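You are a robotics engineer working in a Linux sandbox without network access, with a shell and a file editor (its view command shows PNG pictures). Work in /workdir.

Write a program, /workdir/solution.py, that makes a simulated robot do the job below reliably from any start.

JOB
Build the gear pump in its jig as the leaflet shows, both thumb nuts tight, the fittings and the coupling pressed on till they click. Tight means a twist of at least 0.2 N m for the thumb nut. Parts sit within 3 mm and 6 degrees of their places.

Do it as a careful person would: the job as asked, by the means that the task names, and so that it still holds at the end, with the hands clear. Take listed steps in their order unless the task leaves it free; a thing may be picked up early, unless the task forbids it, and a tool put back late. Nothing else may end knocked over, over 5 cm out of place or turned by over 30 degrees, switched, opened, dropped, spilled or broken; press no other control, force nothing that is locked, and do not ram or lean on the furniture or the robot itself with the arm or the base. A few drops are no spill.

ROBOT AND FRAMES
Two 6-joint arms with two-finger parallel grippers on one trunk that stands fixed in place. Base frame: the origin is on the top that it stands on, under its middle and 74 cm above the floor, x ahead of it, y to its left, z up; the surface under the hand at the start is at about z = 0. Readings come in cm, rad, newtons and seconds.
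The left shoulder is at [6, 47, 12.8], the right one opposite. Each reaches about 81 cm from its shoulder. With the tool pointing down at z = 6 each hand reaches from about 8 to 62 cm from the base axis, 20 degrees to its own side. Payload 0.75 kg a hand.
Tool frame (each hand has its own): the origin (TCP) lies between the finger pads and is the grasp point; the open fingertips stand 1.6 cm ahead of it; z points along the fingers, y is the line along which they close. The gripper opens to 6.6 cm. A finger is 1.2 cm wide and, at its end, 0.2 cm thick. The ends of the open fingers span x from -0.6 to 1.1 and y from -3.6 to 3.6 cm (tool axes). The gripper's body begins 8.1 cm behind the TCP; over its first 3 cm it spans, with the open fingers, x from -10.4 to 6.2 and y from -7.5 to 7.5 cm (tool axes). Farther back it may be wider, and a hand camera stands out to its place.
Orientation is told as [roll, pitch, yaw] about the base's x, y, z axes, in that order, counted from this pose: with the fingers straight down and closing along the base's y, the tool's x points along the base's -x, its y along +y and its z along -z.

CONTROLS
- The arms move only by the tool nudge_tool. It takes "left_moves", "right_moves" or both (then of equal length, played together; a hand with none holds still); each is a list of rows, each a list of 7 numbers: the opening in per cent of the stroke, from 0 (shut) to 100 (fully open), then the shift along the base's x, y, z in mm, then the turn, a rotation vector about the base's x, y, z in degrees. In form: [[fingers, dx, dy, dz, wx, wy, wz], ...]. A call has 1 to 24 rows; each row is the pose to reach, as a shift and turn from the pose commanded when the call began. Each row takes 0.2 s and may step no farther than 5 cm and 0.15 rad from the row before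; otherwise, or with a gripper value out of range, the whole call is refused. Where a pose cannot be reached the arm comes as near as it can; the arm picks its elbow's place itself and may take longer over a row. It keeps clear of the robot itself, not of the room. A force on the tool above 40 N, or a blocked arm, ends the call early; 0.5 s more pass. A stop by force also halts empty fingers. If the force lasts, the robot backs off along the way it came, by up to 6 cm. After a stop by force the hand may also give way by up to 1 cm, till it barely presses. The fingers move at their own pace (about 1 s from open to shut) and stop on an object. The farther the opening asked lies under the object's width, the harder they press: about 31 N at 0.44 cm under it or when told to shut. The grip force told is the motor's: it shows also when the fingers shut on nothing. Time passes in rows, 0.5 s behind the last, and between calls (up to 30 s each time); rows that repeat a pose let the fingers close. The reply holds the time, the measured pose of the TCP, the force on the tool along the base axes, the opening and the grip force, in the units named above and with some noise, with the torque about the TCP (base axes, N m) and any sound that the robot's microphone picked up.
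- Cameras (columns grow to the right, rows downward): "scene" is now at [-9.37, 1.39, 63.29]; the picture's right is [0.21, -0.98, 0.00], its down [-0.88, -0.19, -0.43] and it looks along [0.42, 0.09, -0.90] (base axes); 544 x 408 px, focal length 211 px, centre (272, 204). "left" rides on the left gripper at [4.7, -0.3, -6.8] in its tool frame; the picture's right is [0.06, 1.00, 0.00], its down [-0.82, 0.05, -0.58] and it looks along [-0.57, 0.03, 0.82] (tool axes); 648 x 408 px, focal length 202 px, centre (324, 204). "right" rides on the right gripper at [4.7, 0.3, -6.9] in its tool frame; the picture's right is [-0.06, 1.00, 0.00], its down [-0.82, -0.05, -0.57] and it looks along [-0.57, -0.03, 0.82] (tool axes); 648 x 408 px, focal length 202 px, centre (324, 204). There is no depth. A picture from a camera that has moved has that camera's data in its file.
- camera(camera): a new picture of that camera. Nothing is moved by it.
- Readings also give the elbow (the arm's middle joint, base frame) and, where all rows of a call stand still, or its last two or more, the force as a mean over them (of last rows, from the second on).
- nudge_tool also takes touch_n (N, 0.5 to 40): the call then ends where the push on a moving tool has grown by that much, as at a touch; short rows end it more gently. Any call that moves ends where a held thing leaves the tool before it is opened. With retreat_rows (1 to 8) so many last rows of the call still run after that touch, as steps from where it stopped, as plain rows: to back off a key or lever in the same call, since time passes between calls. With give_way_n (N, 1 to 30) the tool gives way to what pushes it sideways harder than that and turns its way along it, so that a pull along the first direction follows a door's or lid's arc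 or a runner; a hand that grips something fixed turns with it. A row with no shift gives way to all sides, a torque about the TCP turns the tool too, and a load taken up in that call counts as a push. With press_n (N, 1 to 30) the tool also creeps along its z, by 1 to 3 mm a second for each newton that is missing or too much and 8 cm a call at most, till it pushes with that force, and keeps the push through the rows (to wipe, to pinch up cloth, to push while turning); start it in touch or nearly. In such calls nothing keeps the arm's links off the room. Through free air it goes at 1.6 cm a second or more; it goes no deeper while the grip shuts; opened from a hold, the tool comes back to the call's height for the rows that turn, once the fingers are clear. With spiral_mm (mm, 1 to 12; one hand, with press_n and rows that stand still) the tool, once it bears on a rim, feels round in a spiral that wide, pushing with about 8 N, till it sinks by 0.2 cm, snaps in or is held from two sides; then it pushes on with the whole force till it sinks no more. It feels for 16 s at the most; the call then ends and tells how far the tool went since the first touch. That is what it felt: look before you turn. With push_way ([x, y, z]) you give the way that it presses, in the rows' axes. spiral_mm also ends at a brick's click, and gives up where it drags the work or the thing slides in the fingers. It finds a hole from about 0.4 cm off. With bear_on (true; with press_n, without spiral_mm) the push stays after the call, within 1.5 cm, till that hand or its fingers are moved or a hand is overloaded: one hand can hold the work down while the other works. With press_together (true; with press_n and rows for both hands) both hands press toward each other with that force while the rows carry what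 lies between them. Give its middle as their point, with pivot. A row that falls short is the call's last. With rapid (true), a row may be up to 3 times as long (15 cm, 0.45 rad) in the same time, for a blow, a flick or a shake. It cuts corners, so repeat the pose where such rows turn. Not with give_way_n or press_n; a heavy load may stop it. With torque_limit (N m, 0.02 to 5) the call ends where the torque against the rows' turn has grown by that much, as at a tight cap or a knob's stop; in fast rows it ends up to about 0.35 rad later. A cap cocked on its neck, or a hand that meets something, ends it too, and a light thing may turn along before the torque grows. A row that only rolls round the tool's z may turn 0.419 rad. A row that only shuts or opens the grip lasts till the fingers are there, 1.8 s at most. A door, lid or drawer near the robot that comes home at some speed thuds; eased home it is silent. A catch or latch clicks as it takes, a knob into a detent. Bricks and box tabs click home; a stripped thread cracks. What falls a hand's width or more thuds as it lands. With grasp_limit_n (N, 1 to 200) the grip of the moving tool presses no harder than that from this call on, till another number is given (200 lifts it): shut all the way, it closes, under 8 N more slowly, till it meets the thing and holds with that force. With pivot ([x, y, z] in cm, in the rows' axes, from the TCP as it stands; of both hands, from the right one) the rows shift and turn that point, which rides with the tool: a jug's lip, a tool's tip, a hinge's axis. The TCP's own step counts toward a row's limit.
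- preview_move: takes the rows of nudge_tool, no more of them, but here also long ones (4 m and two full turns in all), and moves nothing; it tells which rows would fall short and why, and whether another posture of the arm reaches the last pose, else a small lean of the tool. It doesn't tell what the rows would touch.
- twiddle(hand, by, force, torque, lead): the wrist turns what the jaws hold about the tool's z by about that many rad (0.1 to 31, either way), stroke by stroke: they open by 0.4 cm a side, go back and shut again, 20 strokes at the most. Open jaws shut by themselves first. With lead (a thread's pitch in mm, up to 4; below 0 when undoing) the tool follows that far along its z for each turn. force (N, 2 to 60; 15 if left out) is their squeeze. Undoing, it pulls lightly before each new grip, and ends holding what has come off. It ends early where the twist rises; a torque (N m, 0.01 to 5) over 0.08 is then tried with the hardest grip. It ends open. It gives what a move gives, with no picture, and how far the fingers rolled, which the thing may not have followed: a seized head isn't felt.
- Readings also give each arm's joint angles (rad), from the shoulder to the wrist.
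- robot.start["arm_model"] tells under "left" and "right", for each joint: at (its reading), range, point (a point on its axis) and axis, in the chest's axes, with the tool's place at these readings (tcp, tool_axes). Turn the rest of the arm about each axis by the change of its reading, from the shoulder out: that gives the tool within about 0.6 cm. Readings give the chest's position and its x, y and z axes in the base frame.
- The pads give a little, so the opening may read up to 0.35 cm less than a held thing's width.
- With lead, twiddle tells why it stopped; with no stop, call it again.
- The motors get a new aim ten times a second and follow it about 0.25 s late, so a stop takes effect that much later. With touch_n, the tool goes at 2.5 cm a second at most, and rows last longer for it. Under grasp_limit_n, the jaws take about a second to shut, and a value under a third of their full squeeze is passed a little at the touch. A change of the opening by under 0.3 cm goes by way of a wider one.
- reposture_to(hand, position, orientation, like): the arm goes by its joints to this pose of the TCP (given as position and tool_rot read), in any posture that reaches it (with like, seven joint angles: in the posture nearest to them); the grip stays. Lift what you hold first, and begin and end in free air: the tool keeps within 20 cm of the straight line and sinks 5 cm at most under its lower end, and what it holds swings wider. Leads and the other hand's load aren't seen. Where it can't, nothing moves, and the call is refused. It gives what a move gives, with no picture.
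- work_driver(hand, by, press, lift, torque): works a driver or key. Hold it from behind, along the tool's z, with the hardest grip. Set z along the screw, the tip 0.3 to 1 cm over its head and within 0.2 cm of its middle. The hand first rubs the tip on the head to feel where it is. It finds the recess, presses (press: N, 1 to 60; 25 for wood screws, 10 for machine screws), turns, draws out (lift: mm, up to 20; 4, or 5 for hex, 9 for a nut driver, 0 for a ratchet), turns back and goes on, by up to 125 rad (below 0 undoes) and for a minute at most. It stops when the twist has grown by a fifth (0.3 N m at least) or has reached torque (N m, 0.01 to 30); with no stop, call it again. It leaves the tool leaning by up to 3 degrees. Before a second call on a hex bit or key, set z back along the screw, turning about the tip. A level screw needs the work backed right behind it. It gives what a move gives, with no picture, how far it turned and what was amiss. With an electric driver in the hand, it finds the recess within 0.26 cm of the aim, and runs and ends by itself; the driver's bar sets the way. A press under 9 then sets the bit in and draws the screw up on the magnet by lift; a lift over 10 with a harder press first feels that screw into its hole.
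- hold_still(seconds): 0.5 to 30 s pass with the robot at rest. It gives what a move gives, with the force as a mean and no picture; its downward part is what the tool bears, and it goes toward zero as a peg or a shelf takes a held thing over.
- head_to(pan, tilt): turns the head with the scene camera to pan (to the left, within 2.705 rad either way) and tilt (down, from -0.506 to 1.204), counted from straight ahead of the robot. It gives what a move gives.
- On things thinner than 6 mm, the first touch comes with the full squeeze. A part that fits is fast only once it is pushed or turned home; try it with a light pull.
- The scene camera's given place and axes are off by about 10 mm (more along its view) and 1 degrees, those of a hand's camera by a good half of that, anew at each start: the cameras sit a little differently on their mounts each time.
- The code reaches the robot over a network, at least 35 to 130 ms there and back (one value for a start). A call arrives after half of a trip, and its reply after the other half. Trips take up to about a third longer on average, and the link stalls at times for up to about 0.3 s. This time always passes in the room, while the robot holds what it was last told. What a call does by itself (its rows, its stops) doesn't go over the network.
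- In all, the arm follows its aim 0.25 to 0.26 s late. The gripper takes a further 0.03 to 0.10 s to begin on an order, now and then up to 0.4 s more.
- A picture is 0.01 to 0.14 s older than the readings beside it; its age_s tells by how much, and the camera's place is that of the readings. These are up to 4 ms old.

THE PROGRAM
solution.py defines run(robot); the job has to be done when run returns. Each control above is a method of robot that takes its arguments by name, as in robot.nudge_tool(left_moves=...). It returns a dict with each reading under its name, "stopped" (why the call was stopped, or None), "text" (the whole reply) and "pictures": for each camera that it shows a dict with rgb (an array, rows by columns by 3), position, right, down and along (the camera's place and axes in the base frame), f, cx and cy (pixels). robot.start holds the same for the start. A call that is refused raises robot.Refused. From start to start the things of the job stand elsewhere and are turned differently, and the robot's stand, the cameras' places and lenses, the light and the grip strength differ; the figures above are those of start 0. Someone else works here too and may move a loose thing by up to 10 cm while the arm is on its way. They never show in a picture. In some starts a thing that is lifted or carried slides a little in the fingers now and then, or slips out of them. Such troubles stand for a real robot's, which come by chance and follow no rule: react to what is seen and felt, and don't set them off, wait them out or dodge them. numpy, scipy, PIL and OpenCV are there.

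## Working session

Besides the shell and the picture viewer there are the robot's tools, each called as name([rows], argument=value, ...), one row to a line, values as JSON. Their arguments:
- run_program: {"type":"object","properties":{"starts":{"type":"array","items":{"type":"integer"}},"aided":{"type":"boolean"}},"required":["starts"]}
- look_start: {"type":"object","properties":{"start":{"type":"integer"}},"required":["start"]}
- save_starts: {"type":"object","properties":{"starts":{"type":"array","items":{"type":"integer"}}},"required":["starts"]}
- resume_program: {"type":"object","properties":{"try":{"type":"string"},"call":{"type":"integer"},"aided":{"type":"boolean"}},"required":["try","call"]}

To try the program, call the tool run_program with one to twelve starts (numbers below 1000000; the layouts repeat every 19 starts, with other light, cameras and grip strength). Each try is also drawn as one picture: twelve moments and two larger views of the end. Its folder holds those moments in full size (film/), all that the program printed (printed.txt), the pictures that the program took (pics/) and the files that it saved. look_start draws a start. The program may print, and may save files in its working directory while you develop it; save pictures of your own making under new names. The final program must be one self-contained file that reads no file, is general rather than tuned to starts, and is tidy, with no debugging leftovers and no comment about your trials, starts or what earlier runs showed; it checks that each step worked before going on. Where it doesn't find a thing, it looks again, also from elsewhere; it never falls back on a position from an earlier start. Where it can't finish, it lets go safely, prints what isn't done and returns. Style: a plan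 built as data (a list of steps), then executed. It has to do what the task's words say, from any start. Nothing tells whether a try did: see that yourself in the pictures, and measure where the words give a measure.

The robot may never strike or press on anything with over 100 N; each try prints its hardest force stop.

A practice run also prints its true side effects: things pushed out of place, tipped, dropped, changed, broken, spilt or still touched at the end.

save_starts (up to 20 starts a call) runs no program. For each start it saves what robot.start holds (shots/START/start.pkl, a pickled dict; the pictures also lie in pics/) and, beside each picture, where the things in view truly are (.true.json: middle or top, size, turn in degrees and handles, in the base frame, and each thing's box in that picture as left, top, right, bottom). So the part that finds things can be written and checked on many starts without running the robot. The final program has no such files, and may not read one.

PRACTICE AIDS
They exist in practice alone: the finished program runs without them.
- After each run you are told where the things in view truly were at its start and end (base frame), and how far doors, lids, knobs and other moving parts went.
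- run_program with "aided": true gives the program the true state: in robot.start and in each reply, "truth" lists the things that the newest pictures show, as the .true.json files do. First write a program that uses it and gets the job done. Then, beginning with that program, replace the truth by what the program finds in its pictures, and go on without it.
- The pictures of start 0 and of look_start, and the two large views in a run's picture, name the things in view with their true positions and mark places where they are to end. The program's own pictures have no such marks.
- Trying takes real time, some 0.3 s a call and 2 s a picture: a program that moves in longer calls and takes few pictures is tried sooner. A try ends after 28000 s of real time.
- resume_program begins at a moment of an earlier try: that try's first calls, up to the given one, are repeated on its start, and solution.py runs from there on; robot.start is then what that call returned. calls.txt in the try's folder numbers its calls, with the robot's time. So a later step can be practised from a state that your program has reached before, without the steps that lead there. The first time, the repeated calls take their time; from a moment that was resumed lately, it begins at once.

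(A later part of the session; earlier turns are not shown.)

```bash
cd /workdir; cat dev/src/e_bench.py dev/src/f_finding.py
```

```text
# ---------------------------------------------------------------- the bench

class Bench:
    """The robot's arms and what it knows of the things before it."""

    def __init__(self, robot):
        self.robot = robot
        self.arms = [Arm(robot, side) for side in ("left", "right")]
        self.furniture = [(MAST, pose())] + [(ARM_FOOT, pose(arm.shoulder * [1, 1, 0])) for arm in self.arms]
        self.random = np.random.default_rng(0)
        self.jig = pose()
        self.sightings = []
        self.things = []        # all that stands or lies about; what an arm holds is its load

    def obstacles(self, but=None):
        return self.furniture + [(JIG, self.jig)] + [(thing.kind.shape, thing.pose) for thing in self.things if thing is not but]

    # ------------------------------------------------------------ getting about

    def raised(self, arm, q, height):
        """Joints that hold the tool as q does but that high, nearer to the shoulder if need be."""
        T = arm.tool_at(q)
        inward = unit((arm.shoulder - origin(T)) * [1, 1, 0])
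        poses = pose(Z * max(0, height - T[2, 3]) + np.outer(np.arange(14), inward)) @ T
        options = arm.joints_for(poses)
        good = (arm.room(options) > 0) & (np.abs(options[:, 5] - q[5]) < 1)
        return options[np.argmax(good)] if good.any() else q

    def travel(self, arm, goal):
        """Go to these joint values by the shortest of a few routes that keeps clear of everything."""
        arm.fix_aim()
        points = hand_points(max(arm.opening, arm.grip * STROKE / 100))[::2]
        points = np.r_[points, carry(arm.load.pose, arm.load.kind.shape.corners)] if arm.load else points
        obstacles, start = self.obstacles(), arm.joints

        def leeway(joints):
            poses = arm.tool_at(joints)
            return np.minimum(clearance(poses, points, obstacles), carry(poses, points)[..., 2].min(-1))

        routes = [[goal]]
        for height in (12, 16, 21):
            up, over = self.raised(arm, start, height), self.raised(arm, goal, height)
            middle = (up + over) / 2
            inner = arm.joints_for(pose(np.r_[24, arm.shoulder[1] * 0.4, height + 3]) @ DOWN)
            routes += [[up, goal], [over, goal], [up, over, goal], [up, np.r_[inner[:5], middle[5]], over, goal]]
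        ends, merits = leeway(np.array([start, goal])), []
        for route in routes:
            stops = [start, *route]
            joints = np.concatenate([np.linspace(a, b, 3 + int(25 * np.abs(b - a).max())) for a, b in zip(stops, stops[1:])])
            way = origin(arm.tool_at(joints))
            wanted = np.minimum(ends[0] + 0.3 * norm(way - way[0]), ends[1] + 0.3 * norm(way - way[-1])) - 0.2
            merits.append((leeway(joints) - np.minimum(wanted, 3)).min())
            if merits[-1] >= 0:
                break
        if not arm.swing(*routes[np.argmax(merits)]):
            raise Trouble(f"the {arm.side} arm was stopped on its way")

    def park(self, arm):
        goal = arm.joints_for(pose((33, arm.shoulder[1], 25)) @ DOWN)
        if np.abs(goal - arm.joints)[:5].max() > 0.15:
            self.travel(arm, np.r_[goal[:5], np.clip(arm.joints[5], -1.6, 1.6)])

    def take_turn(self, arm):
        for other in self.arms:
            if other is not arm:
                self.park(other)
        return arm

    def vantages(self, arm, places, marks=None, room=4.5):
        """Joints that hold the open hand at these places, turned at random, with room about it and the marks in sight."""
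        leans, yaws = self.random.uniform(-0.4, 0.4, places.shape) * [1, 1, 0], self.random.uniform(-np.pi, np.pi, len(places))
        poses = pose(places, leans) @ about(Z, yaws) @ DOWN
        joints = arm.joints_for(poses)
        keep = (arm.room(joints) > 0.05) & (np.abs(joints[:, 3]) < 0.7)
        if marks is not None:
            seen = arm.field().sees(carry(inv(poses), marks).reshape(-1, 3))
            keep &= seen.reshape(len(poses), -1).mean(1) > 0.9
        keep[keep] = clearance(poses[keep], hand_points(STROKE)[::2], self.obstacles(), room + 0.5) > room
        return joints[keep]

    def look_from(self, arm, joints):
        self.take_turn(arm).grip = 100.0
        self.travel(arm, joints)
        return arm.look()

    # ------------------------------------------------------------ calibration

    def jig_misses(self, arm, joints, seen, values):
        """How far the jig, seen from the tool at these joints, lies from where the values have it."""
        return gap(pose((*values[18:20], 0), Z * values[20]), arm.tool_at(joints, values[:18]) @ seen)

    def jig_slopes(self, arm, joints, seen):
        values = np.r_[arm.errors, self.jig[:2, 3], heading(self.jig)]
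        misses = self.jig_misses(arm, joints, seen, values)
        slopes = [self.jig_misses(arm, joints, seen, values + 1e-5 * step) - misses for step in np.eye(21)]
        return misses, np.stack(slopes, -1) / 1e-5

    def learn(self, arm, view, found):
        """Add a sighting of the jig and work out both arms' errors and the jig's place anew."""
        blur = spread(0.05, 0.002)
        weight = inv(np.eye(6) + found.information @ blur) @ found.information
        self.sightings.append((arm, view.joints, inv(view.camera @ inv(arm.mount)) @ found.pose, weight))
        prior = np.r_[ERROR_SPREAD, ERROR_SPREAD, 3, 3, 0.3] ** -2.0
        for _ in range(3):
            normal = np.diag(prior)
            pull = -prior * np.r_[self.arms[0].errors, self.arms[1].errors, 0, 0, 0]
            for index, each in enumerate(self.arms):
                own = [sighting[1:] for sighting in self.sightings if sighting[0] is each]
                if own:
                    joints, seen, weights = map(np.array, zip(*own))
                    misses, slopes = self.jig_slopes(each, joints, seen)
                    weights = weights / (1 + np.einsum("ni,nij,nj->n", misses, weights, misses) / 30)[:, None, None] ** (_ > 1)
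                    columns = np.r_[18 * index + np.arange(18), 36, 37, 38]
                    normal[np.ix_(columns, columns)] += np.einsum("nia,nij,njb->ab", slopes, weights, slopes, optimize=True)
                    pull[columns] -= np.einsum("nia,nij,nj->a", slopes, weights, misses)
            change = np.linalg.solve(normal, pull)
            for index, each in enumerate(self.arms):
                each.errors = each.errors + change[18 * index:18 * index + 18]
            self.jig = moved(self.jig, np.r_[change[36:38], 0, 0, 0, change[38]])
        self.covariance = inv(normal)

    def doubt(self, arm):
        """The covariance of this arm's errors and of the jig's place."""
        if not self.sightings:
            return np.diag(np.r_[ERROR_SPREAD, 1.5, 1.5, 0.05] ** 2)
        columns = np.r_[18 * self.arms.index(arm) + np.arange(18), 36, 37, 38]
        return self.covariance[np.ix_(columns, columns)]

    def calibrate(self, arm, looks=7):
        """Look at the jig from the places that tell most about the arm's errors. Returns the views."""
        shifts = self.random.uniform((-24, -30, 13), (10, 30, 22), (2500, 3))
        marks = carry(self.jig, lattice((-4, 0, 4), (-9, -3, 3, 9), [1.5]))
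        joints, views = self.vantages(self.take_turn(arm), origin(self.jig) + shifts[norm(shifts) < 30], marks), []
        blur, done = spread(0.08, 0.004), 0
        for _ in range(2 * looks):
            poses = arm.tool_at(joints)
            slopes = self.jig_slopes(arm, joints, inv(poses) @ self.jig)[1]
            gain = np.linalg.slogdet(slopes @ self.doubt(arm) @ np.swapaxes(slopes, 1, 2) + blur)[1]
            gain -= 0.25 * np.abs(joints - arm.joints).max(1)
            if not done:
                gain = -norm((origin(poses @ arm.mount) - origin(self.jig))[:, :2])
            choice = np.argmax(gain)
            view, joints = self.look_from(arm, joints[choice]), np.delete(joints, choice, 0)
            slopes = self.jig_slopes(arm, view.joints, inv(arm.tool) @ self.jig)[1]
            covariance = slopes @ self.doubt(arm) @ slopes.T + 2 * blur
            start = climb(contrast(view, JIG, self.jig, 6 if not done else 3), self.jig, covariance, count=400 if done else 1500)
            found = fit([view], JIG, self.jig, 4 * covariance, start, (6, 4, 3, 2, 1.5))
            if found.support > 0.55 and found.count > 100:
                self.learn(arm, view, found)
                views.append(view)
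                done += 1
            if done == looks:
                return views
        raise Trouble(f"the {arm.side} camera could not make out the jig")


# ---------------------------------------------------------------- finding things

CELL = 0.25
CELLS = lattice(np.arange(-8, 72, CELL), np.arange(-56, 56, CELL), [0]).reshape(320, 448, 3)
ROUGH = spread((0.6, 0.6, 0.15), (0.004, 0.004, 0.07))     # how well a chart tells a pose
LIKELY = 0.7                                                # the merit from which a thing counts as found
JITTER = spread(0.04, 0.002)                                # what one move adds to the doubt of a pose
WARM, GREY = {"red", "orange", "bronze", "brass", "warm"}, {"steel", "white"}


class Chart:
    """Several views of the bench laid over each other, with what is known blanked out."""

    def __init__(self, views, furniture):
        self.views = views
        self.clear = [dict.fromkeys(view.paints, ~view.covered(view.blockers + furniture, 4)) for view in views]

    def blank(self, kind, T):
        """Where this thing shows, the pictures tell nothing more of its paints."""
        paints = {paint for paint, _, _ in kind.marks} | GREY
        paints |= WARM if paints & WARM else set()
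        for view, clear in zip(self.views, self.clear):
            margin = 1 + int(0.5 * view.focal / norm(origin(T) - origin(view.camera)))
            free = ~view.covered([(kind.shape, T)], min(margin, 8))
            for paint in clear if kind is LEAFLET else paints:
                clear[paint] = clear[paint] & free

    def layer(self, paint, z, slack):
        """How much of a paint shows at each cell of that height, or within slack cells of it."""
        total, weights = 0.0, 0.04
        for view, clear in zip(self.views, self.clear):
            back = inv(view.camera)
            plane = np.c_[back[:3, 1] * CELL, back[:3, 0] * CELL, carry(back, CELLS[0, :1] + z * Z)[0]]
            warp = np.array([[view.focal, 0, view.centre[0]], [0, view.focal, view.centre[1]], [0, 0, 1]]) @ plane
            weight, values = (cv2.warpPerspective(np.float32(image), warp, CELLS.shape[1::-1], flags=cv2.INTER_LINEAR | cv2.WARP_INVERSE_MAP)
                              for image in (clear[paint], view.paints[paint] * clear[paint]))
            sight = origin(view.camera) - z * Z - CELLS[::4, ::4]
            sharpness = (sight @ view.camera[:3, 2] < -1) * np.clip(sight[..., 2] * 600 / norm(sight) ** 3, 0, 1)
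            weight *= cv2.resize(sharpness, CELLS.shape[1::-1])
            total, weights = total + weight * cv2.dilate(values, np.ones((2 * slack + 1,) * 2)), weights + weight
        return total / weights / 255

    def spots(self, kind, allowed, count=4):
        """The few poses on the allowed cells at which the paints tell best of a standing thing of this kind."""
        slight, stride, edge = kind.shape.corners[:, 0].max() < 0.7, 1 if kind.turns > 2 else 2, 100
        layers = [np.pad(self.layer(paint, spots[0, 2], int(slight and weight > 0)), edge) for paint, spots, weight in kind.marks]
        angles = [0.0] if kind.turns > 2 else np.radians(np.arange(0, 360 / kind.turns, 4))
        cells, allowed = CELLS[::stride, ::stride], allowed[::stride, ::stride]
        scores = np.zeros((len(angles), *allowed.shape), np.float32)
        for angle, sheet in zip(angles, scores):
            for layer, (_, spots, weight) in zip(layers, kind.marks):
                for row, column in np.rint(carry(about(Z, angle), spots)[:, :2] / CELL).astype(int) + edge:
                    sheet += weight / len(spots) * layer[row:row + CELLS.shape[0]:stride, column:column + CELLS.shape[1]:stride]
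        best = (cv2.blur(scores[0], (3, 3)) if slight else scores.max(0)) * allowed
        least, poses = max(0.5 * best.max(), 0.15), []
        while len(poses) < count and best.max() > least:
            row, column = np.unravel_index(np.argmax(best), best.shape)
            poses.append(pose(cells[row, column], angles[np.argmax(scores[:, row, column])] * Z))
            best *= norm(cells - cells[row, column]) > max(kind.radius, 2.5)
        return poses


def cells_of(shape, T, margin, z):
    """The cells that lie within margin of a shape at that height."""
    cells = norm(CELLS - origin(T) * [1, 1, 0]) < norm(shape.corners).max() + 1
    cells[cells] = shape.distance(carry(inv(T), CELLS[cells] + z * Z)) < margin
    return cells


def best_views(views, kind, T, others):
    """The few views that show a thing at this pose largest and most whole."""
    points = carry(T, kind.shape.corners[::1 + len(kind.shape.corners) // 24])
    return sorted(views, key=lambda view: view.sees(points, others).mean() ** 2 / norm(origin(T) - origin(view.camera)))[-4:]


def height_at(relief, points):
    row, column = np.moveaxis(np.rint((points - CELLS[0, 0])[..., :2] / CELL).astype(int), -1, 0)
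    return relief[row.clip(0, len(relief) - 1), column.clip(0, len(relief[0]) - 1)]


class Finder(Bench):

    def overview(self):
        """A picture from the head, with both arms out of the way."""
        for arm in self.arms:
            self.park(arm)
        self.robot.head_to(pan=0.0, tilt=1.1)
        picture = self.robot.camera(camera="scene")["pictures"]["scene"]
        return View(picture, camera_pose(picture))

    def floor(self):
        """The cells on which a loose thing may stand."""
        free = (CELLS[..., 0] > -6) & (CELLS[..., 0] < 62) & (np.abs(CELLS[..., 1]) < 50)
        for shape, T in self.furniture + [(thing.kind.shape, thing.pose) for thing in self.things if thing.kind.height > 10]:
            free &= ~cells_of(shape, T, -0.3, 1.0)
        return free & ~cells_of(JIG, self.jig, 0, 2.0)

    def rough_out(self, scene):
        """Find the jig and the leaflet in the head's picture."""
        poses = Chart([scene], self.furniture).spots(STAND, self.floor() & (np.abs(CELLS[..., 1]) < 30), 1)
        if not poses:
            raise Trouble("the jig is not to be seen")
        self.jig = poses[0] @ about(Z, wrapped(heading(poses[0]), np.pi) - heading(poses[0]))
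        self.take_stock([scene], [LEAFLET])

    def true_up(self, scene):
        """Correct the head camera's pose by the jig, whose place the hands have measured."""
        covariance = spread(1.0, 0.015)
        start = climb(contrast(scene, JIG, self.jig, 2), self.jig, covariance, count=1000)
        found = fit([scene], JIG, self.jig, covariance, start, (3, 2, 1.5))
        if found.support > 0.5:
            scene.camera = self.jig @ inv(found.pose) @ scene.camera
        return scene

    def chart(self, views):
        """A chart of these views without the things that are known."""
        chart = Chart(views, self.furniture)
        for kind, T in [(STAND, self.jig)] + [(thing.kind, thing.pose) for thing in self.things]:
            chart.blank(kind, T)
        return chart

    def homes(self, kind):
        """The empty places on the holders that things of this kind are kept on."""
        holder, places = HOLDERS.get(kind, (None, []))
        poses = [thing.pose @ pose(place) for thing in self.things if thing.kind is holder for place in places]
        return [T for T in poses if all(norm(origin(T) - origin(thing.pose)) > 1 for thing in self.things)]

    def guesses(self, kind, T):
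        """The poses that a standing thing may have that is roughly at T."""
        poses = [T @ about(Z, angle) for angle in {1: (0, np.pi), 2: (0, np.pi / 2), 12: TOOTH * np.arange(3) / 3}.get(kind.turns, [0])]
        if JIG.distance(origin(inv(self.jig) @ T) + 0.4 * Z) < 0.8 and T[2, 3] < 0.3:
            poses += [pose(PLATE_TOP * Z) @ each for each in poses]
        return poses

    def take_stock(self, views, kinds):
        """Find a standing thing for each of these kinds, as far as the views show them."""
        chart = self.chart(views)
        for kind in kinds:
            tall, others, fits = kind.height > 10, self.obstacles(), []
            doubt = spread((1.5, 1.5, 0.05), (0.004, 0.004, 0.07)) if tall else ROUGH
            for T in self.homes(kind) or chart.spots(kind, CELLS[..., 0] > self.jig[0, 3] if tall else self.floor()):
                chosen = best_views(views, kind, T, others)
                fits.append(best_of(recognise(chosen, kind, guess, doubt, others) for guess in self.guesses(kind, T)))
            if fits and best_of(fits).merit > LIKELY * (0.6 if kind.turns == 12 else 1):
                self.things.append(Thing(kind, best_of(fits).pose, ROUGH))
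                chart.blank(kind, self.things[-1].pose)

    def survey(self):
        """Calibrate both arms and find what stands on the bench."""
        scene, views = self.overview(), []
        self.rough_out(scene)
        for arm in self.arms:
            arm.find_mount([arm.lens])
            views += [(arm, view) for view in self.calibrate(arm)]
        views = self.sweep(self.floor(), [arm.place(view) for arm, view in views], 12)
        self.things = []
        self.take_stock(views + [self.true_up(scene)], STOCK)

    def measure(self, view, thing):
        """Refine a standing thing's pose by this view."""
        rough, others = thing.doubt is ROUGH, self.obstacles(thing)
        found = best_of(recognise([view], thing.kind, T, thing.doubt + JITTER, others) for T in (self.guesses(thing.kind, thing.pose) if rough else [thing.pose]))
        if found.merit < (0.75 if rough else 0.45):
            raise Lost(thing)
        thing.pose, thing.doubt = found.pose, found.covariance

    def sweep(self, cells, views, looks):
        """Add pictures from the hands to the views till these cells are well seen."""
        spots = CELLS[::12, ::12][cells[::12, ::12]]

        def sharpness(cameras, lens):
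            local = carry(inv(cameras), spots)
            heights = origin(cameras)[..., 2:]
            seen = lens.read(~lens.covered(lens.blockers, 4), lens.project(carry(lens.camera, local))) * (local[..., 2] > 1)
            return seen * np.minimum(heights * 800 / norm(local) ** 3, 1)

        options = []
        for arm in self.arms:
            joints = self.vantages(arm, self.random.choice(spots, 500) + self.random.uniform((-12, -12, 15), (12, 12, 24), (500, 3)))
            options.append((joints, sharpness(arm.tool_at(joints) @ arm.mount, arm.field())))
        seen, chosen = sum((sharpness(view.camera, view) for view in views), np.zeros(len(spots))), []
        for _ in range(looks):
            gains = [(np.exp(-seen) * (1 - np.exp(-gain))).sum(-1) for _, gain in options]
            side = np.argmax([gain.max(initial=0) for gain in gains])
            if len(gains[side]):
                joints, gain = options[side]
                chosen.append((side, joints[np.argmax(gains[side])]))
                seen = seen + gain[np.argmax(gains[side])]
        return views + [self.look_from(self.arms[side], joints) for side, joints in sorted(chosen, key=lambda pair: (pair[0], pair[1][5]))]

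    # ------------------------------------------------------------ things gone astray

    def close_ups(self, place, size):
        """Three pictures of a place from near by, from sides as unlike as can be had."""
        places = place * [1, 1, 0] + self.random.uniform((-14, -14, 8), (14, 14, 20), (3000, 3))
        marks, options = circle(size, place[2] + 0.5, place, 8), []
        for arm in self.arms:
            joints = self.vantages(arm, places, marks, 3.0)
            eyes = origin(arm.tool_at(joints) @ arm.mount)
            hidden = ~unhidden(eyes, place + Z, self.obstacles())
            sights, chosen = unit(eyes - place), []
            merit = sights[:, 2] - 0.05 * norm(eyes - place) - hidden
            for _ in range(min(3, len(joints))):
                unlike = np.min([norm(sights - sights[index]) for index in chosen] + [np.full(len(joints), 0.9)], 0)
                chosen.append(np.argmax(merit + 1.5 * unlike))
            options.append(((merit[chosen] + 3).sum(), arm, joints[chosen]))
        _, arm, chosen = max(options, key=lambda option: option[0])
        return [self.look_from(arm, joints) for joints in sorted(chosen, key=lambda joints: joints[5])]

    def relief(self):
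        """For each cell, the top of what is known to stand on it."""
        heights = np.zeros(CELLS.shape[:2])
        for shape, T in self.obstacles()[len(self.furniture):]:
            near = norm(CELLS - origin(T) * [1, 1, 0]) < norm(shape.corners).max()
            for solid in shape.solids:
                over = solid.hides(carry(inv(T), CELLS[near] - Z), origin(inv(T) @ pose(origin(T) + 1000 * Z)), 0)
                heights[near] = np.maximum(heights[near], over * carry(T, solid.corners)[:, 2].max())
        return heights

    def inspect(self, kind, place, span, likely):
        """The best fit of a thing of this kind within span of a place, however it lies, or in one of the likely poses."""
        relief, others, corners = self.relief(), self.obstacles(), kind.shape.corners
        skin = np.r_[corners, corners * [1, 1, 0] + kind.middle, corners * [0.5, 0.5, 1]]
        views = self.close_ups(place * [1, 1, 0] + Z * height_at(relief, place), min(span / 2 + kind.radius, 5))
        if not views:
            return Fit(pose(place), ROUGH, ROUGH, 0, 0)
        spots, guesses = place * [1, 1, 0] + lattice(*[np.arange(-span, span + 0.1, 0.25)] * 2, [0]), []
        for T in kind.attitudes():
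            points = carry(T, skin)
            lifts = (height_at(relief, spots[:, None] + points) - points[:, 2]).max(1)
            raised = lifts > 0.1 - points[:, 2].min()
            poses = pose(np.r_[spots - points[:, 2].min() * Z, spots[raised] + np.outer(lifts[raised], Z)]) @ T
            scores = joint_likeness(views, kind, pose(place * [1, 1, 0] + np.median(lifts) * Z) @ T, 2.0)(poses)
            guesses.append((scores.max(), poses[np.argmax(scores)]))
        guesses = [T for _, T in sorted(guesses, key=lambda guess: -guess[0])[:6]] + [T for T in likely if norm((origin(T) - place)[:2]) < 2 * span]
        fits = []
        for T in guesses:
            rough = recognise(views, kind, T, pivoted(spread(0.25, 0.15), T, kind.middle), others).pose
            fits += [recognise(views, kind, each, pivoted(spread(0.08, 0.05), each, kind.middle), others)
                     for each in ([rough] if kind.flips or kind.turns < 12 else [rough, rough @ kind.flip])]
        return max(fits, key=lambda found: found.merit + 0.1 * np.log1p(found.support * found.count))

    def leads(self, kind, last):
        """Places worth a close look for a thing of this kind, each with the span to search, from near its last place to all over."""
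        floor = self.floor()
        rounds = [(floor, 10)] * 2
        if last is not None:
            rounds.insert(0, (floor & (norm((CELLS - last)[..., :2]) < 15), 4))
            yield last, 3.0
        for cells, looks in rounds:
            views = self.sweep(cells, [], looks)
            if cells is floor:
                views.append(self.true_up(self.overview()))
                self.recount(views, [thing for thing in self.things if not thing.fitted and thing.kind is not kind])
            chart, free = self.chart(views), cells
            for _ in range(3):
                score, T = chart.spot(kind.blot(), free)
                if score > 0.2:
                    yield origin(T), 2.0
                    free = free & (norm(CELLS - origin(T)) > 3)
            yield from ((origin(T @ pose(side * X)), 3.0) for T in self.homes(kind) for side in (-2.8, 2.8))
        yield from ((origin(self.jig @ pose(side * Y)), 6.0) for side in (-6, 6))

    def recount(self, views, things):
        """Find anew where these loose things stand."""
        self.things = [thing for thing in self.things if thing not in things]
        self.take_stock(views, sorted((thing.kind for thing in things), key=STOCK.index))

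    def search(self, kind, last=None, likely=()):
        """Find a thing of this kind that is not among the known ones."""
        fits = []
        for place, span in self.leads(kind, last):
            fits.append(self.inspect(kind, place, span, likely))
            if fits[-1].merit > 0.95:
                break
        found = best_of(fits)
        if found.merit < 0.6:
            raise Missing(f"the {kind.name} is nowhere to be seen")
        T = found.pose @ kind.flip if kind.flips and tilt(found.pose) > np.pi / 2 else found.pose
        self.things.append(Thing(kind, T, found.covariance + JITTER))
        return self.things[-1]
```

```bash
cd /workdir; cat dev/src/g_handling.py dev/src/h_job.py
```

```text
# ---------------------------------------------------------------- picking and placing

RELAY = 9.0         # the strain that makes it worth putting a thing down on the way


@dataclass
class Hold:
    """A way to take a thing from where it is to where it is to be."""
    arm: Arm
    take: np.ndarray    # the tool's pose at either end
    put: np.ndarray
    start: np.ndarray   # the thing's pose at either end
    goal: np.ndarray
    strain: float


def tool_for(kind, held, goal, near):
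    """The tool's pose, turned much as near is, at which a thing held so is at goal."""
    if kind.round:
        now = near @ held
        return moved(now, np.r_[origin(goal) - origin(now), np.cross(now[:3, 2], goal[:3, 2])]) @ inv(held)
    poses = goal @ kind.spins @ inv(held)
    return poses[np.argmin(norm(gap(near, poses)[:, 3:]))]


def top_over(thing, tool):
    """How far the top of a thing stands above the point where that tool pinches."""
    return carry(thing.pose, thing.kind.shape.corners)[:, 2].max() - carry(tool, thing.kind.pinch[None])[0, 2]


class Handler(Finder):
    setbacks = 0        # with each of them, other ways to turn the hand are favoured

    def strain(self, arm, poses, opening, width, obstacles):
        """How awkward each of these poses of the tool is; infinite where it cannot be had."""
        joints = arm.joints_for(poses)
        room = np.minimum(arm.room(joints), arm.room(arm.joints_for(pose(3.5 * Z) @ poses)) + 0.05)
        good = (room > 0.04) & (poses[..., 2, 2] < -0.5)
        points, shut = hand_points(min(opening, STROKE)), hand_points(width)
        points = np.r_[points, shut[shut[:, 2] > 0]]
        clear = np.minimum(clearance(poses[good], points, obstacles, 1.2), carry(poses[good], points[points[:, 2] < 0])[..., 2].min(-1))
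        strains = np.full(good.shape, np.inf)
        strains[good] = (3 * (1.2 - clear) ** 2 + 60 * np.maximum(0.2 - clear, 0) + 6 * np.maximum(0.3 - room[good], 0)
                         + joints[good][:, 3] ** 2 + 0.05 * np.abs(joints[good][:, 5])
                         + 0.5 * min(self.setbacks, 2) * (1 + np.cos(2 * joints[good][:, 5] + 2.4 * self.setbacks)))
        return strains

    def best_hold(self, thing, start, goal, arms, steepest):
        """The least awkward way to take the thing from start to goal, leaning no more than steepest there."""
        kind, obstacles, holds = thing.kind, self.obstacles(thing), []
        bearings, leans = lattice(kind.bearings, np.radians(np.arange(-180, 180, 7.5))).T
        grasps = pose(kind.grip * Z) @ about(Z, bearings) @ about(Y, leans) @ DOWN @ pose(-kind.pinch)
        ends = [T @ kind.spins @ grasps[:, None] for T in (start, goal)]
        leans = [np.pi - tilt(poses) for poses in ends]
        fair = (leans[0].min(1) < (kind.steepest if tilt(start) < 0.1 and tilt(goal) < 0.1 else 1)) & (leans[1].min(1) < steepest)
        shies = along(Z, [0, max(0.5 - kind.grip, 0)])
        for arm in arms:
            strains = [self.strain(arm, shy @ poses[fair], kind.width + gape, kind.width, obstacles)
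                       + lean[fair] + 3 * lean[fair] ** 2 + 30 * poses[fair][..., 2, 1] ** 2
                       for poses, shy, gape, lean in zip(ends, shies, (1.8, 0.8), leans)]
            totals = strains[0].min(1) + strains[1].min(1)
            if np.isfinite(totals).any():
                best = np.argmin(totals)
                take, put = (poses[fair][best, np.argmin(strain[best])] for poses, strain in zip(ends, strains))
                holds.append(Hold(arm, take, put, start, goal, totals[best]))
        return min(holds, key=lambda hold: hold.strain, default=Hold(None, start, goal, start, goal, np.inf))

    def free_spots(self, thing, near):
        """A few places on the bench with room for a hand, where both arms come."""
        spots = lattice(np.arange(12, 44, 2), np.arange(-24, 25, 2), [0])
        size = thing.kind.radius
        room = clearance(pose(spots), np.array([[0, 0, 0.3], [0, 0, 2]]), self.obstacles(thing), size + 5) - size
        reach = np.max([norm((spots - arm.shoulder)[:, :2]) for arm in self.arms], 0)
        merit, chosen = room - 0.4 * np.maximum(reach - 54, 0) - 0.02 * norm(spots - near), []
        for _ in range(3):
            chosen.append(spots[np.argmax(merit)])
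            merit[norm(spots - chosen[-1]) < 5] = -np.inf
        return chosen

    def next_hold(self, thing, goal):
        """The hold that takes the thing to goal, or else to a place from which that is easier."""
        kind = thing.kind
        starts = [thing.pose] + [thing.pose @ kind.flip] * int(kind.flips and tilt(thing.pose) > 1.3)
        options = [(hold.strain, hold) for hold in (self.best_hold(thing, start, goal, self.arms, kind.steepest) for start in starts)]
        if min(strain for strain, _ in options) > RELAY:
            yaws = about(Z, np.arange(4) * np.pi / 2)
            stances = np.r_[yaws[:4 if kind.turns == 1 else 1], yaws[:4 * (tilt(thing.pose) > 0.6 and kind.turns > 2)] @ kind.lying]
            for T in (pose(self.free_spots(thing, origin(thing.pose)))[:, None] @ stances).reshape(-1, 4, 4):
                if tilt(T) < 0.1:
                    onward = self.best_hold(thing, T, goal, self.arms, kind.steepest).strain
                else:
                    onward = self.best_hold(thing, T, pose(origin(T) * [1, 1, 0]), self.arms, 1.0).strain + RELAY + 3
                firsts = [self.best_hold(thing, start, T, self.arms, 1.0) for start in starts]
                options += [(first.strain + RELAY - 2 + onward, first) for first in firsts]
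        least, best = min(options, key=lambda option: option[0])
        if least > 80:
            raise Lost(thing, "lies where no hand can take it")
        return best

    def reach_up(self, arm, T, *rises):
        """Joints for T raised by the first of these heights that the arm can reach."""
        joints = arm.joints_for(along(Z, rises) @ T)
        return joints[np.argmax(arm.room(joints) > 0)]

    def rise(self, arm, height):
        """Go straight up, as far as the arm can."""
        arm.line(arm.tool_at(self.reach_up(arm, arm.tool, *np.linspace(height, 0.2, 8))), 0.9)

    def lift(self, arm):
        """Raise the arm's load off its footing; from the pump, above all that stands there."""
        corners = carry(inv(self.jig) @ arm.tool @ arm.load.pose, arm.load.kind.shape.corners)
        on_pump = (np.abs(corners.mean(0)[:2]) < (3.5, 7.5)).all()
        self.rise(arm, max(9 - corners[:, 2].min(), 1) if on_pump else 2.5)

    def first_look(self, arm, thing, take, over):
        """Look at the thing from above the grasp, and from another side than the grasp itself will."""
        shifts = lattice((-3.5, -2, 0), (-2.5, 0, 2.5), (-4, -2.5, -1))
        poses = pose(over * Z) @ take @ pose(shifts)
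        joints, middle = arm.joints_for(poses), carry(thing.pose, thing.kind.middle[None])[0]
        rows = View(arm.lens, pose()).project(carry(inv(poses @ arm.mount), middle[None]))[:, 0, 1]
        parallax = norm(unit(origin(poses @ arm.mount) - middle) - unit(origin(take @ arm.mount) - middle))
        merit = (parallax - 0.03 * shifts[:, 2] - 0.02 * np.maximum(65 - rows, 0) - 9 * (arm.room(joints) < 0)
                 - 0.06 * np.abs(shifts[:, 1]) + clearance(poses, hand_points(STROKE)[::2], self.obstacles(), 2))
        self.travel(arm, joints[np.argmax(merit)])
        return arm.look()

    def grasp(self, thing, hold, steepest):
        """Look at the thing and close the fingers on it. Returns the hold as it came out."""
        kind, arm, thing.pose = thing.kind, self.take_turn(hold.arm), hold.start
        over = top_over(thing, hold.take) + 1.3
        arm.grip = min(100 * (kind.width + 1.8) / STROKE, 100)
        self.measure(self.first_look(arm, thing, hold.take, over), thing)
        hold, before = self.best_hold(thing, thing.pose, hold.goal, [arm], steepest), thing.pose
        if hold.strain > 70:
            raise Trouble(f"the {arm.side} hand cannot take the {kind.name} as it lies")
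        self.travel(arm, self.reach_up(arm, hold.take, over + 1.5, over + 0.5))
        arm.line(pose(over * Z) @ hold.take)
        self.measure(arm.look(), thing)
        take = tool_for(kind, inv(hold.take) @ before, thing.pose, hold.take)
        take[2, 3] += max(0.06 - carry(take, hand_points(kind.width))[:, 2].min(), 0)
        arm.line(pose(0.7 * Z) @ take, 0.8)
        arm.settle(take, kind.pinch, 0.1, 2)
        if arm.lower(take, kind.pinch) < 0.4:
            arm.set_opening(0)
        if abs(arm.opening - kind.width + 0.15) > 0.35:
            self.withdraw(arm, kind.width + 1.8, over)
            raise Lost(thing, "was missed by the fingers")
        held = inv(arm.tool) @ thing.pose
        held[1, 3] -= carry(held, kind.grip * Z[None])[0, 1]
        thing.pose, thing.doubt = held, turned(thing.doubt, inv(arm.tool)) + spread((0.04, 0.03, 0.04), (0.01, 0.015, 0.02))
        self.things.remove(thing)
        arm.load = thing
        return hold

    def measure_held(self, view, arm):
        """Refine the pose of the arm's load by this view, allowing that it may have slid."""
        thing, tool = arm.load, arm.tool
        creep = spread((0.04, 0.01, 0.04), (0.003, 0.01, 0.005))
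        slide = pivoted(spread((0.35, 0.02, 0.35), (0.02, 0.15, 0.02)), thing.pose, thing.kind.grip * Z)
        firm, slid = (recognise([view], thing.kind, tool @ thing.pose, turned(thing.doubt + more, tool)) for more in (creep, slide))
        found = slid if slid.merit > firm.merit + 0.12 else firm
        thing.pose, thing.doubt = inv(tool) @ found.pose, turned(found.covariance, inv(tool))

    def withdraw(self, arm, opening, rise):
        arm.set_opening(opening)
        self.rise(arm, rise)

    def let_go(self, arm):
        thing, arm.load = arm.load, None
        thing.pose, thing.doubt = arm.tool @ thing.pose, spread(0.12, 0.02)
        self.things.append(thing)
        self.withdraw(arm, thing.kind.width + 0.8, top_over(thing, arm.tool) + 2)

    def set_down(self, arm, goal, near):
        """Put the arm's load on the bench, with the tool turned much as near is."""
        thing = arm.load
        self.travel(arm, self.reach_up(arm, tool_for(thing.kind, thing.pose, goal, near), 3, 2))
        self.measure_held(arm.look(), arm)
        put = tool_for(thing.kind, thing.pose, goal, near)
        arm.line(pose(1.0 * Z) @ put, 0.8)
        arm.settle(put, origin(thing.pose), 0.2)
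        arm.lower(pose(-0.6 * Z) @ put, origin(thing.pose), 0.35, push=0.25)
        resting = put @ thing.pose
        self.let_go(arm)
        thing.pose, thing.doubt = resting, spread((0.25, 0.25, 0.1), 0.02)

    def put_aside(self, arm):
        """Put the arm's load on a free part of the bench."""
        self.lift(arm)
        thing, kind, foot = arm.load, arm.load.kind, origin(arm.tool @ arm.load.pose)
        stances = about(Z, np.arange(16) * np.pi / 8)[:, None] @ np.array([pose(), kind.lying][:1 + (kind.turns > 2)])
        goals = (pose(self.free_spots(thing, foot))[:, None] @ stances.reshape(-1, 4, 4)).reshape(-1, 4, 4)
        tools = goals @ inv(thing.pose)
        best = np.argmin(self.strain(arm, tools, kind.width + 0.8, kind.width, self.obstacles()) + 5 * tilt(goals))
        self.set_down(arm, goals[best], tools[best])


# ---------------------------------------------------------------- the job

LEAD = 0.0175       # how far a thumb nut sinks for each rad
SWEEP = 2.8         # how far the tool rolls either way
TIGHT = 0.2         # N m
TURNING = 60        # a nut that is not tight after so many rad is not on its thread
ATTEMPTS = 10
DITHER = [(0, 0, 0), (0, 0, 0), (0.12, 0, 0), (-0.06, 0.1, 0), (-0.06, -0.1, 0)]


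@dataclass
class Step:
    """Fit a part of this kind. Heights are those of its underside, in the jig's frame."""
    kind: Kind
    place: tuple
    seat: float         # where it ends
    entry: float        # where its close fit begins
    clear: float        # above which it meets nothing
    finish: str = "rest"

    @property
    def stop(self):
        """How far the part is lowered before it is finished."""
        return self.entry if self.finish == "screw" else self.seat


class Builder(Handler):
    fast = False        # whether the present step's part has clicked or got tight
    turned = 0.0        # how far it has been screwed on

    def fitted(self, kind):
        return [thing for thing in self.things if thing.fitted and thing.kind is kind]

    def sight_jig(self, view, arm):
        """Where the jig lies as the arm reckons at this moment."""
        shape = Shape().join(JIG, pose())
        for thing in self.things:
            if thing.fitted:
                shape.join(thing.kind.shape, inv(self.jig) @ thing.pose, edges=thing.kind in (HOUSING, COVER))
        others = [(thing.kind.shape, thing.pose) for thing in self.things if not thing.fitted]
        others += [(arm.load.kind.shape, arm.tool @ arm.load.pose)] if arm.load else []
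        found = fit([view], shape, self.jig, spread(0.1, 0.005), others=others)
        return found.pose if found.support > 0.4 else self.jig

    def place_of(self, step, height):
        """The pose of the step's part at that height over its place."""
        turn = 0.0
        if step.kind is IDLER_GEAR:
            turn = TOOTH / 2 - heading(inv(self.jig) @ self.fitted(DRIVE_GEAR)[0].pose)
        return self.jig @ pose((*step.place, height), turn * Z)

    def line_up(self, arm, step, near, dither):
        """Look at the held part and its place. Returns the tool's pose for its stop."""
        view, thing = arm.look(), arm.load
        self.measure_held(view, arm)
        shift = self.sight_jig(view, arm) @ inv(self.jig)
        if step.kind is IDLER_GEAR:
            mate = self.fitted(DRIVE_GEAR)[0]
            found = fit([view], mate.kind.shape, shift @ mate.pose, spread(0.05, (0.01, 0.01, 0.03)), others=[(thing.kind.shape, arm.tool @ thing.pose)])
            mate.pose = inv(shift) @ found.pose
        return pose(dither) @ tool_for(thing.kind, thing.pose, shift @ self.place_of(step, step.stop), near)

    def sink(self, arm, target):
        """Lower a part that has entered its place. True if it gets down to the target."""
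        foot = origin(arm.load.pose)
        depth = origin((arm.tool - target) @ pose(foot))[2]
        return arm.lower(pose(-(depth + 0.15) * Z) @ arm.tool, foot) < 0.7

    def insert(self, arm, step, near):
        """Bring the held part to its place and lower it to its stop."""
        thing, entry, clear = arm.load, step.entry - step.stop, step.clear - step.stop
        target = tool_for(thing.kind, thing.pose, self.place_of(step, step.stop), near)
        self.travel(arm, self.reach_up(arm, target, clear + 2.5, clear + 1.6))
        for dither in DITHER:
            arm.line(pose((clear + 1.2) * Z) @ target, 0.8)
            target, foot = self.line_up(arm, step, near, dither), origin(thing.pose)
            if clear > entry:
                arm.lower(pose((clear + 0.4) * Z) @ target, foot)
                arm.settle(target, foot, 0.07)
            arm.lower(pose((entry + 0.5) * Z) @ target, foot)
            target, foot = self.line_up(arm, step, near, dither), origin(thing.pose)
            arm.settle(target, foot)
            left = arm.lower(pose((entry - 0.45) * Z) @ target, foot, 0.33)
            if left < 0.9 if step.finish == "screw" else left < 0.2 and self.sink(arm, target):
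                return
            arm.line(pose(1.0 * Z) @ arm.tool, 0.5)
        raise Trouble(f"the {thing.kind.name} does not go in")

    def tighten(self, arm):
        """Turn on by small steps. True once the nut bears a twist well over the one asked for."""
        twists = [0.0]
        while len(twists) < 20 and arm.joints[5] < JOINT_HIGH[5] - 0.04:
            arm.shove(np.r_[np.zeros(5), 0.03])
            twists.append(arm.reply[arm.side + "_ft_torque"][2])
            if min(twists[-2:]) > 1.8 * TIGHT:
                return True
        return len(twists) > 10 and np.median(twists[-5:]) > 1.4 * TIGHT

    def screw_on(self, arm):
        """Turn the nut that stands on its stud, stroke by stroke. True once it is tight."""
        centre, begun = origin(arm.tool @ pose(NUT.pinch)), self.turned
        while self.turned < TURNING:
            start = arm.joints[5]
            if not arm.roll(SWEEP, 0.14, torque_limit=TIGHT) and self.tighten(arm):
                return True
            self.turned += max(arm.joints[5] - start, 1)
            arm.set_opening(NUT.width + 1.1)
            arm.roll(-SWEEP, 0.4, rapid=True)
            goal = pose(centre - min(LEAD * (self.turned - begun + SWEEP), 0.7) * Z, Z * heading(arm.tool @ DOWN)) @ DOWN @ pose(-NUT.pinch)
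            arm.lower(goal, NUT.pinch, 0.3)
            arm.settle(goal, NUT.pinch, 0.1, 2)
            arm.set_opening(0)
        return False

    def press_home(self, arm):
        """Press ever harder on the held part. True once it clicks."""
        def clicked():
            return "snap" in arm.heard or "click" in arm.heard
        bend, count = arm.bend(4, origin(arm.load.pose)), 0
        while count < (2 if clicked() else 7):
            count += 1
            if not arm.shove(bend):
                return clicked()
        arm.shove(-count * bend)
        return clicked()

    def offset(self, thing, step):
        """How far the thing is beside the step's seat, and how far above it."""
        miss, corners = inv(self.place_of(step, step.seat)) @ thing.pose, thing.kind.shape.corners
        aside = norm(carry(miss, thing.kind.middle[None])[0, :2]) + max(tilt(miss) - 0.08, 0) * 3
        return aside, (carry(miss, corners) - corners)[:, 2].max()

    def accept(self, thing, step):
        """Count the thing as fitted if it sits in the step's seat."""
        aside, above = self.offset(thing, step)
        thing.fitted = aside < 0.3 and above < (0.5 if self.fast else 0.35) and (self.fast or step.finish == "rest")
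        if thing.fitted:
            seat = self.place_of(step, step.seat)
            thing.pose = seat @ about(Z, heading(inv(seat) @ thing.pose) if thing.kind.turns == 12 else 0.0)
        return thing.fitted

    def check(self, arm, thing, step):
        """See that the part that was let go sits in its place."""
        view, seat = arm.look(), self.place_of(step, step.seat)
        shift = self.sight_jig(view, arm) @ inv(self.jig)
        seat = shift @ seat @ about(Z, heading(inv(seat) @ thing.pose) if thing.kind.turns == 12 else 0.0)
        seated, left = (recognise([view], thing.kind, T, thing.doubt, self.obstacles(thing)) for T in (seat, thing.pose))
        found = left if left.merit > seated.merit + 0.1 else seated
        thing.pose = inv(shift) @ found.pose
        if found.merit < 0.45 or not self.accept(thing, step):
            raise Lost(thing, "is not seen in its seat")

    def part_for(self, step):
        loose = [thing for thing in self.things if thing.kind is step.kind and not thing.fitted]
        seat = origin(self.place_of(step, step.seat))
        return min(loose, key=lambda thing: norm(origin(thing.pose) - seat)) if loose else self.search(step.kind)

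    def attempt(self, step):
        """Take the step's part one stage further. True once it is fitted."""
        thing, goal = self.part_for(step), self.place_of(step, step.stop)
        if self.accept(thing, step):
            return True
        aside, above = self.offset(thing, step)
        threaded = step.finish == "screw" and aside < 0.3 and above < step.entry - step.seat + 0.3 and self.turned < TURNING
        hold = self.best_hold(thing, thing.pose, goal, self.arms, step.kind.steepest) if threaded else self.next_hold(thing, goal)
        hold = self.grasp(thing, hold, step.kind.steepest if hold.goal is goal else 1.0)
        arm = hold.arm
        if not threaded:
            arm.heard, self.turned = "", 0.0
            self.lift(arm)
            if hold.goal is not goal:
                self.set_down(arm, hold.goal, hold.put)
                return False
            self.insert(arm, step, hold.put)
        try:
            self.fast = step.finish != "rest" and {"screw": self.screw_on, "press": self.press_home}[step.finish](arm)
        finally:
            self.let_go(arm)
        self.check(arm, thing, step)
        return True

    def recover(self, step, trouble):
        """Empty the hands, and find the thing again that was lost."""
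        if isinstance(trouble, Lost):
            thing = trouble.thing
            for arm in self.arms:
                if arm.load is thing:
                    self.let_go(arm)
            self.things = [other for other in self.things if other is not thing]
            self.search(thing.kind, origin(thing.pose @ pose(thing.kind.middle)), [self.place_of(step, step.seat), thing.pose])
        for arm in self.arms:
            if arm.load:
                self.put_aside(arm)

    def carry_out(self, step):
        """Fit the step's part, whatever goes amiss on the way."""
        self.fast, self.turned, self.setbacks, trouble = False, 0.0, 0, None
        for _ in range(ATTEMPTS):
            try:
                if trouble:
                    self.recover(step, trouble)
                trouble = None
                if self.attempt(step):
                    return
            except (Trouble, self.robot.Refused) as error:
                print(f"Fitting the {step.kind.name}: {error}.")
                trouble, self.setbacks = error, self.setbacks + 1
        raise Missing(f"the {step.kind.name} could not be fitted")

    def stand_down(self):
        """Put down what is held and take both hands away."""
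        for arm in self.arms:
            if arm.load:
                with suppress(Trouble, self.robot.Refused):
                    self.put_aside(arm)
            with suppress(Trouble, self.robot.Refused):
                if arm.load:
                    self.let_go(arm)
                self.park(arm)


PLAN = [
    Step(AXLE, IDLER_HOLE, seat=1.8, entry=BASE_TOP, clear=BASE_TOP),
    *(Step(DOWEL, hole, seat=1.8, entry=BASE_TOP, clear=BASE_TOP) for hole in DOWEL_HOLES),
    Step(DRIVE_GEAR, DRIVE_HOLE, seat=1.9, entry=BASE_TOP, clear=BASE_TOP),
    Step(IDLER_GEAR, IDLER_HOLE, seat=BASE_TOP, entry=4.4, clear=5.6),
    Step(HOUSING, (0, 0), seat=BASE_TOP, entry=5.4, clear=8.1),
    Step(COVER, (0, 0), seat=HOUSING_TOP, entry=5.6, clear=8.1),
    *(Step(WASHER, stud, seat=COVER_TOP, entry=STUD_TOP, clear=STUD_TOP) for stud in STUDS),
    Step(BUSH, DRIVE_HOLE, seat=4.7, entry=COVER_TOP, clear=8.1),
    *(Step(NUT, stud, seat=6.0, entry=STUD_TOP, clear=STUD_TOP, finish="screw") for stud in STUDS),
    Step(INLET, INLET_PORT, seat=4.8, entry=COVER_TOP, clear=COVER_TOP, finish="press"),
    Step(OUTLET, OUTLET_PORT, seat=4.8, entry=COVER_TOP, clear=COVER_TOP, finish="press"),
    Step(COUPLING, DRIVE_HOLE, seat=6.9, entry=8.1, clear=8.1, finish="press"),
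]


def run(robot):
    builder, done = Builder(robot), 0
    try:
        builder.survey()
        for step in PLAN:
            builder.carry_out(step)
            done += 1
        print("The pump is built.")
    except Exception as error:
        print(f"Stopped: {error}. Not fitted: {', '.join(step.kind.name for step in PLAN[done:])}.")
    builder.stand_down()
```

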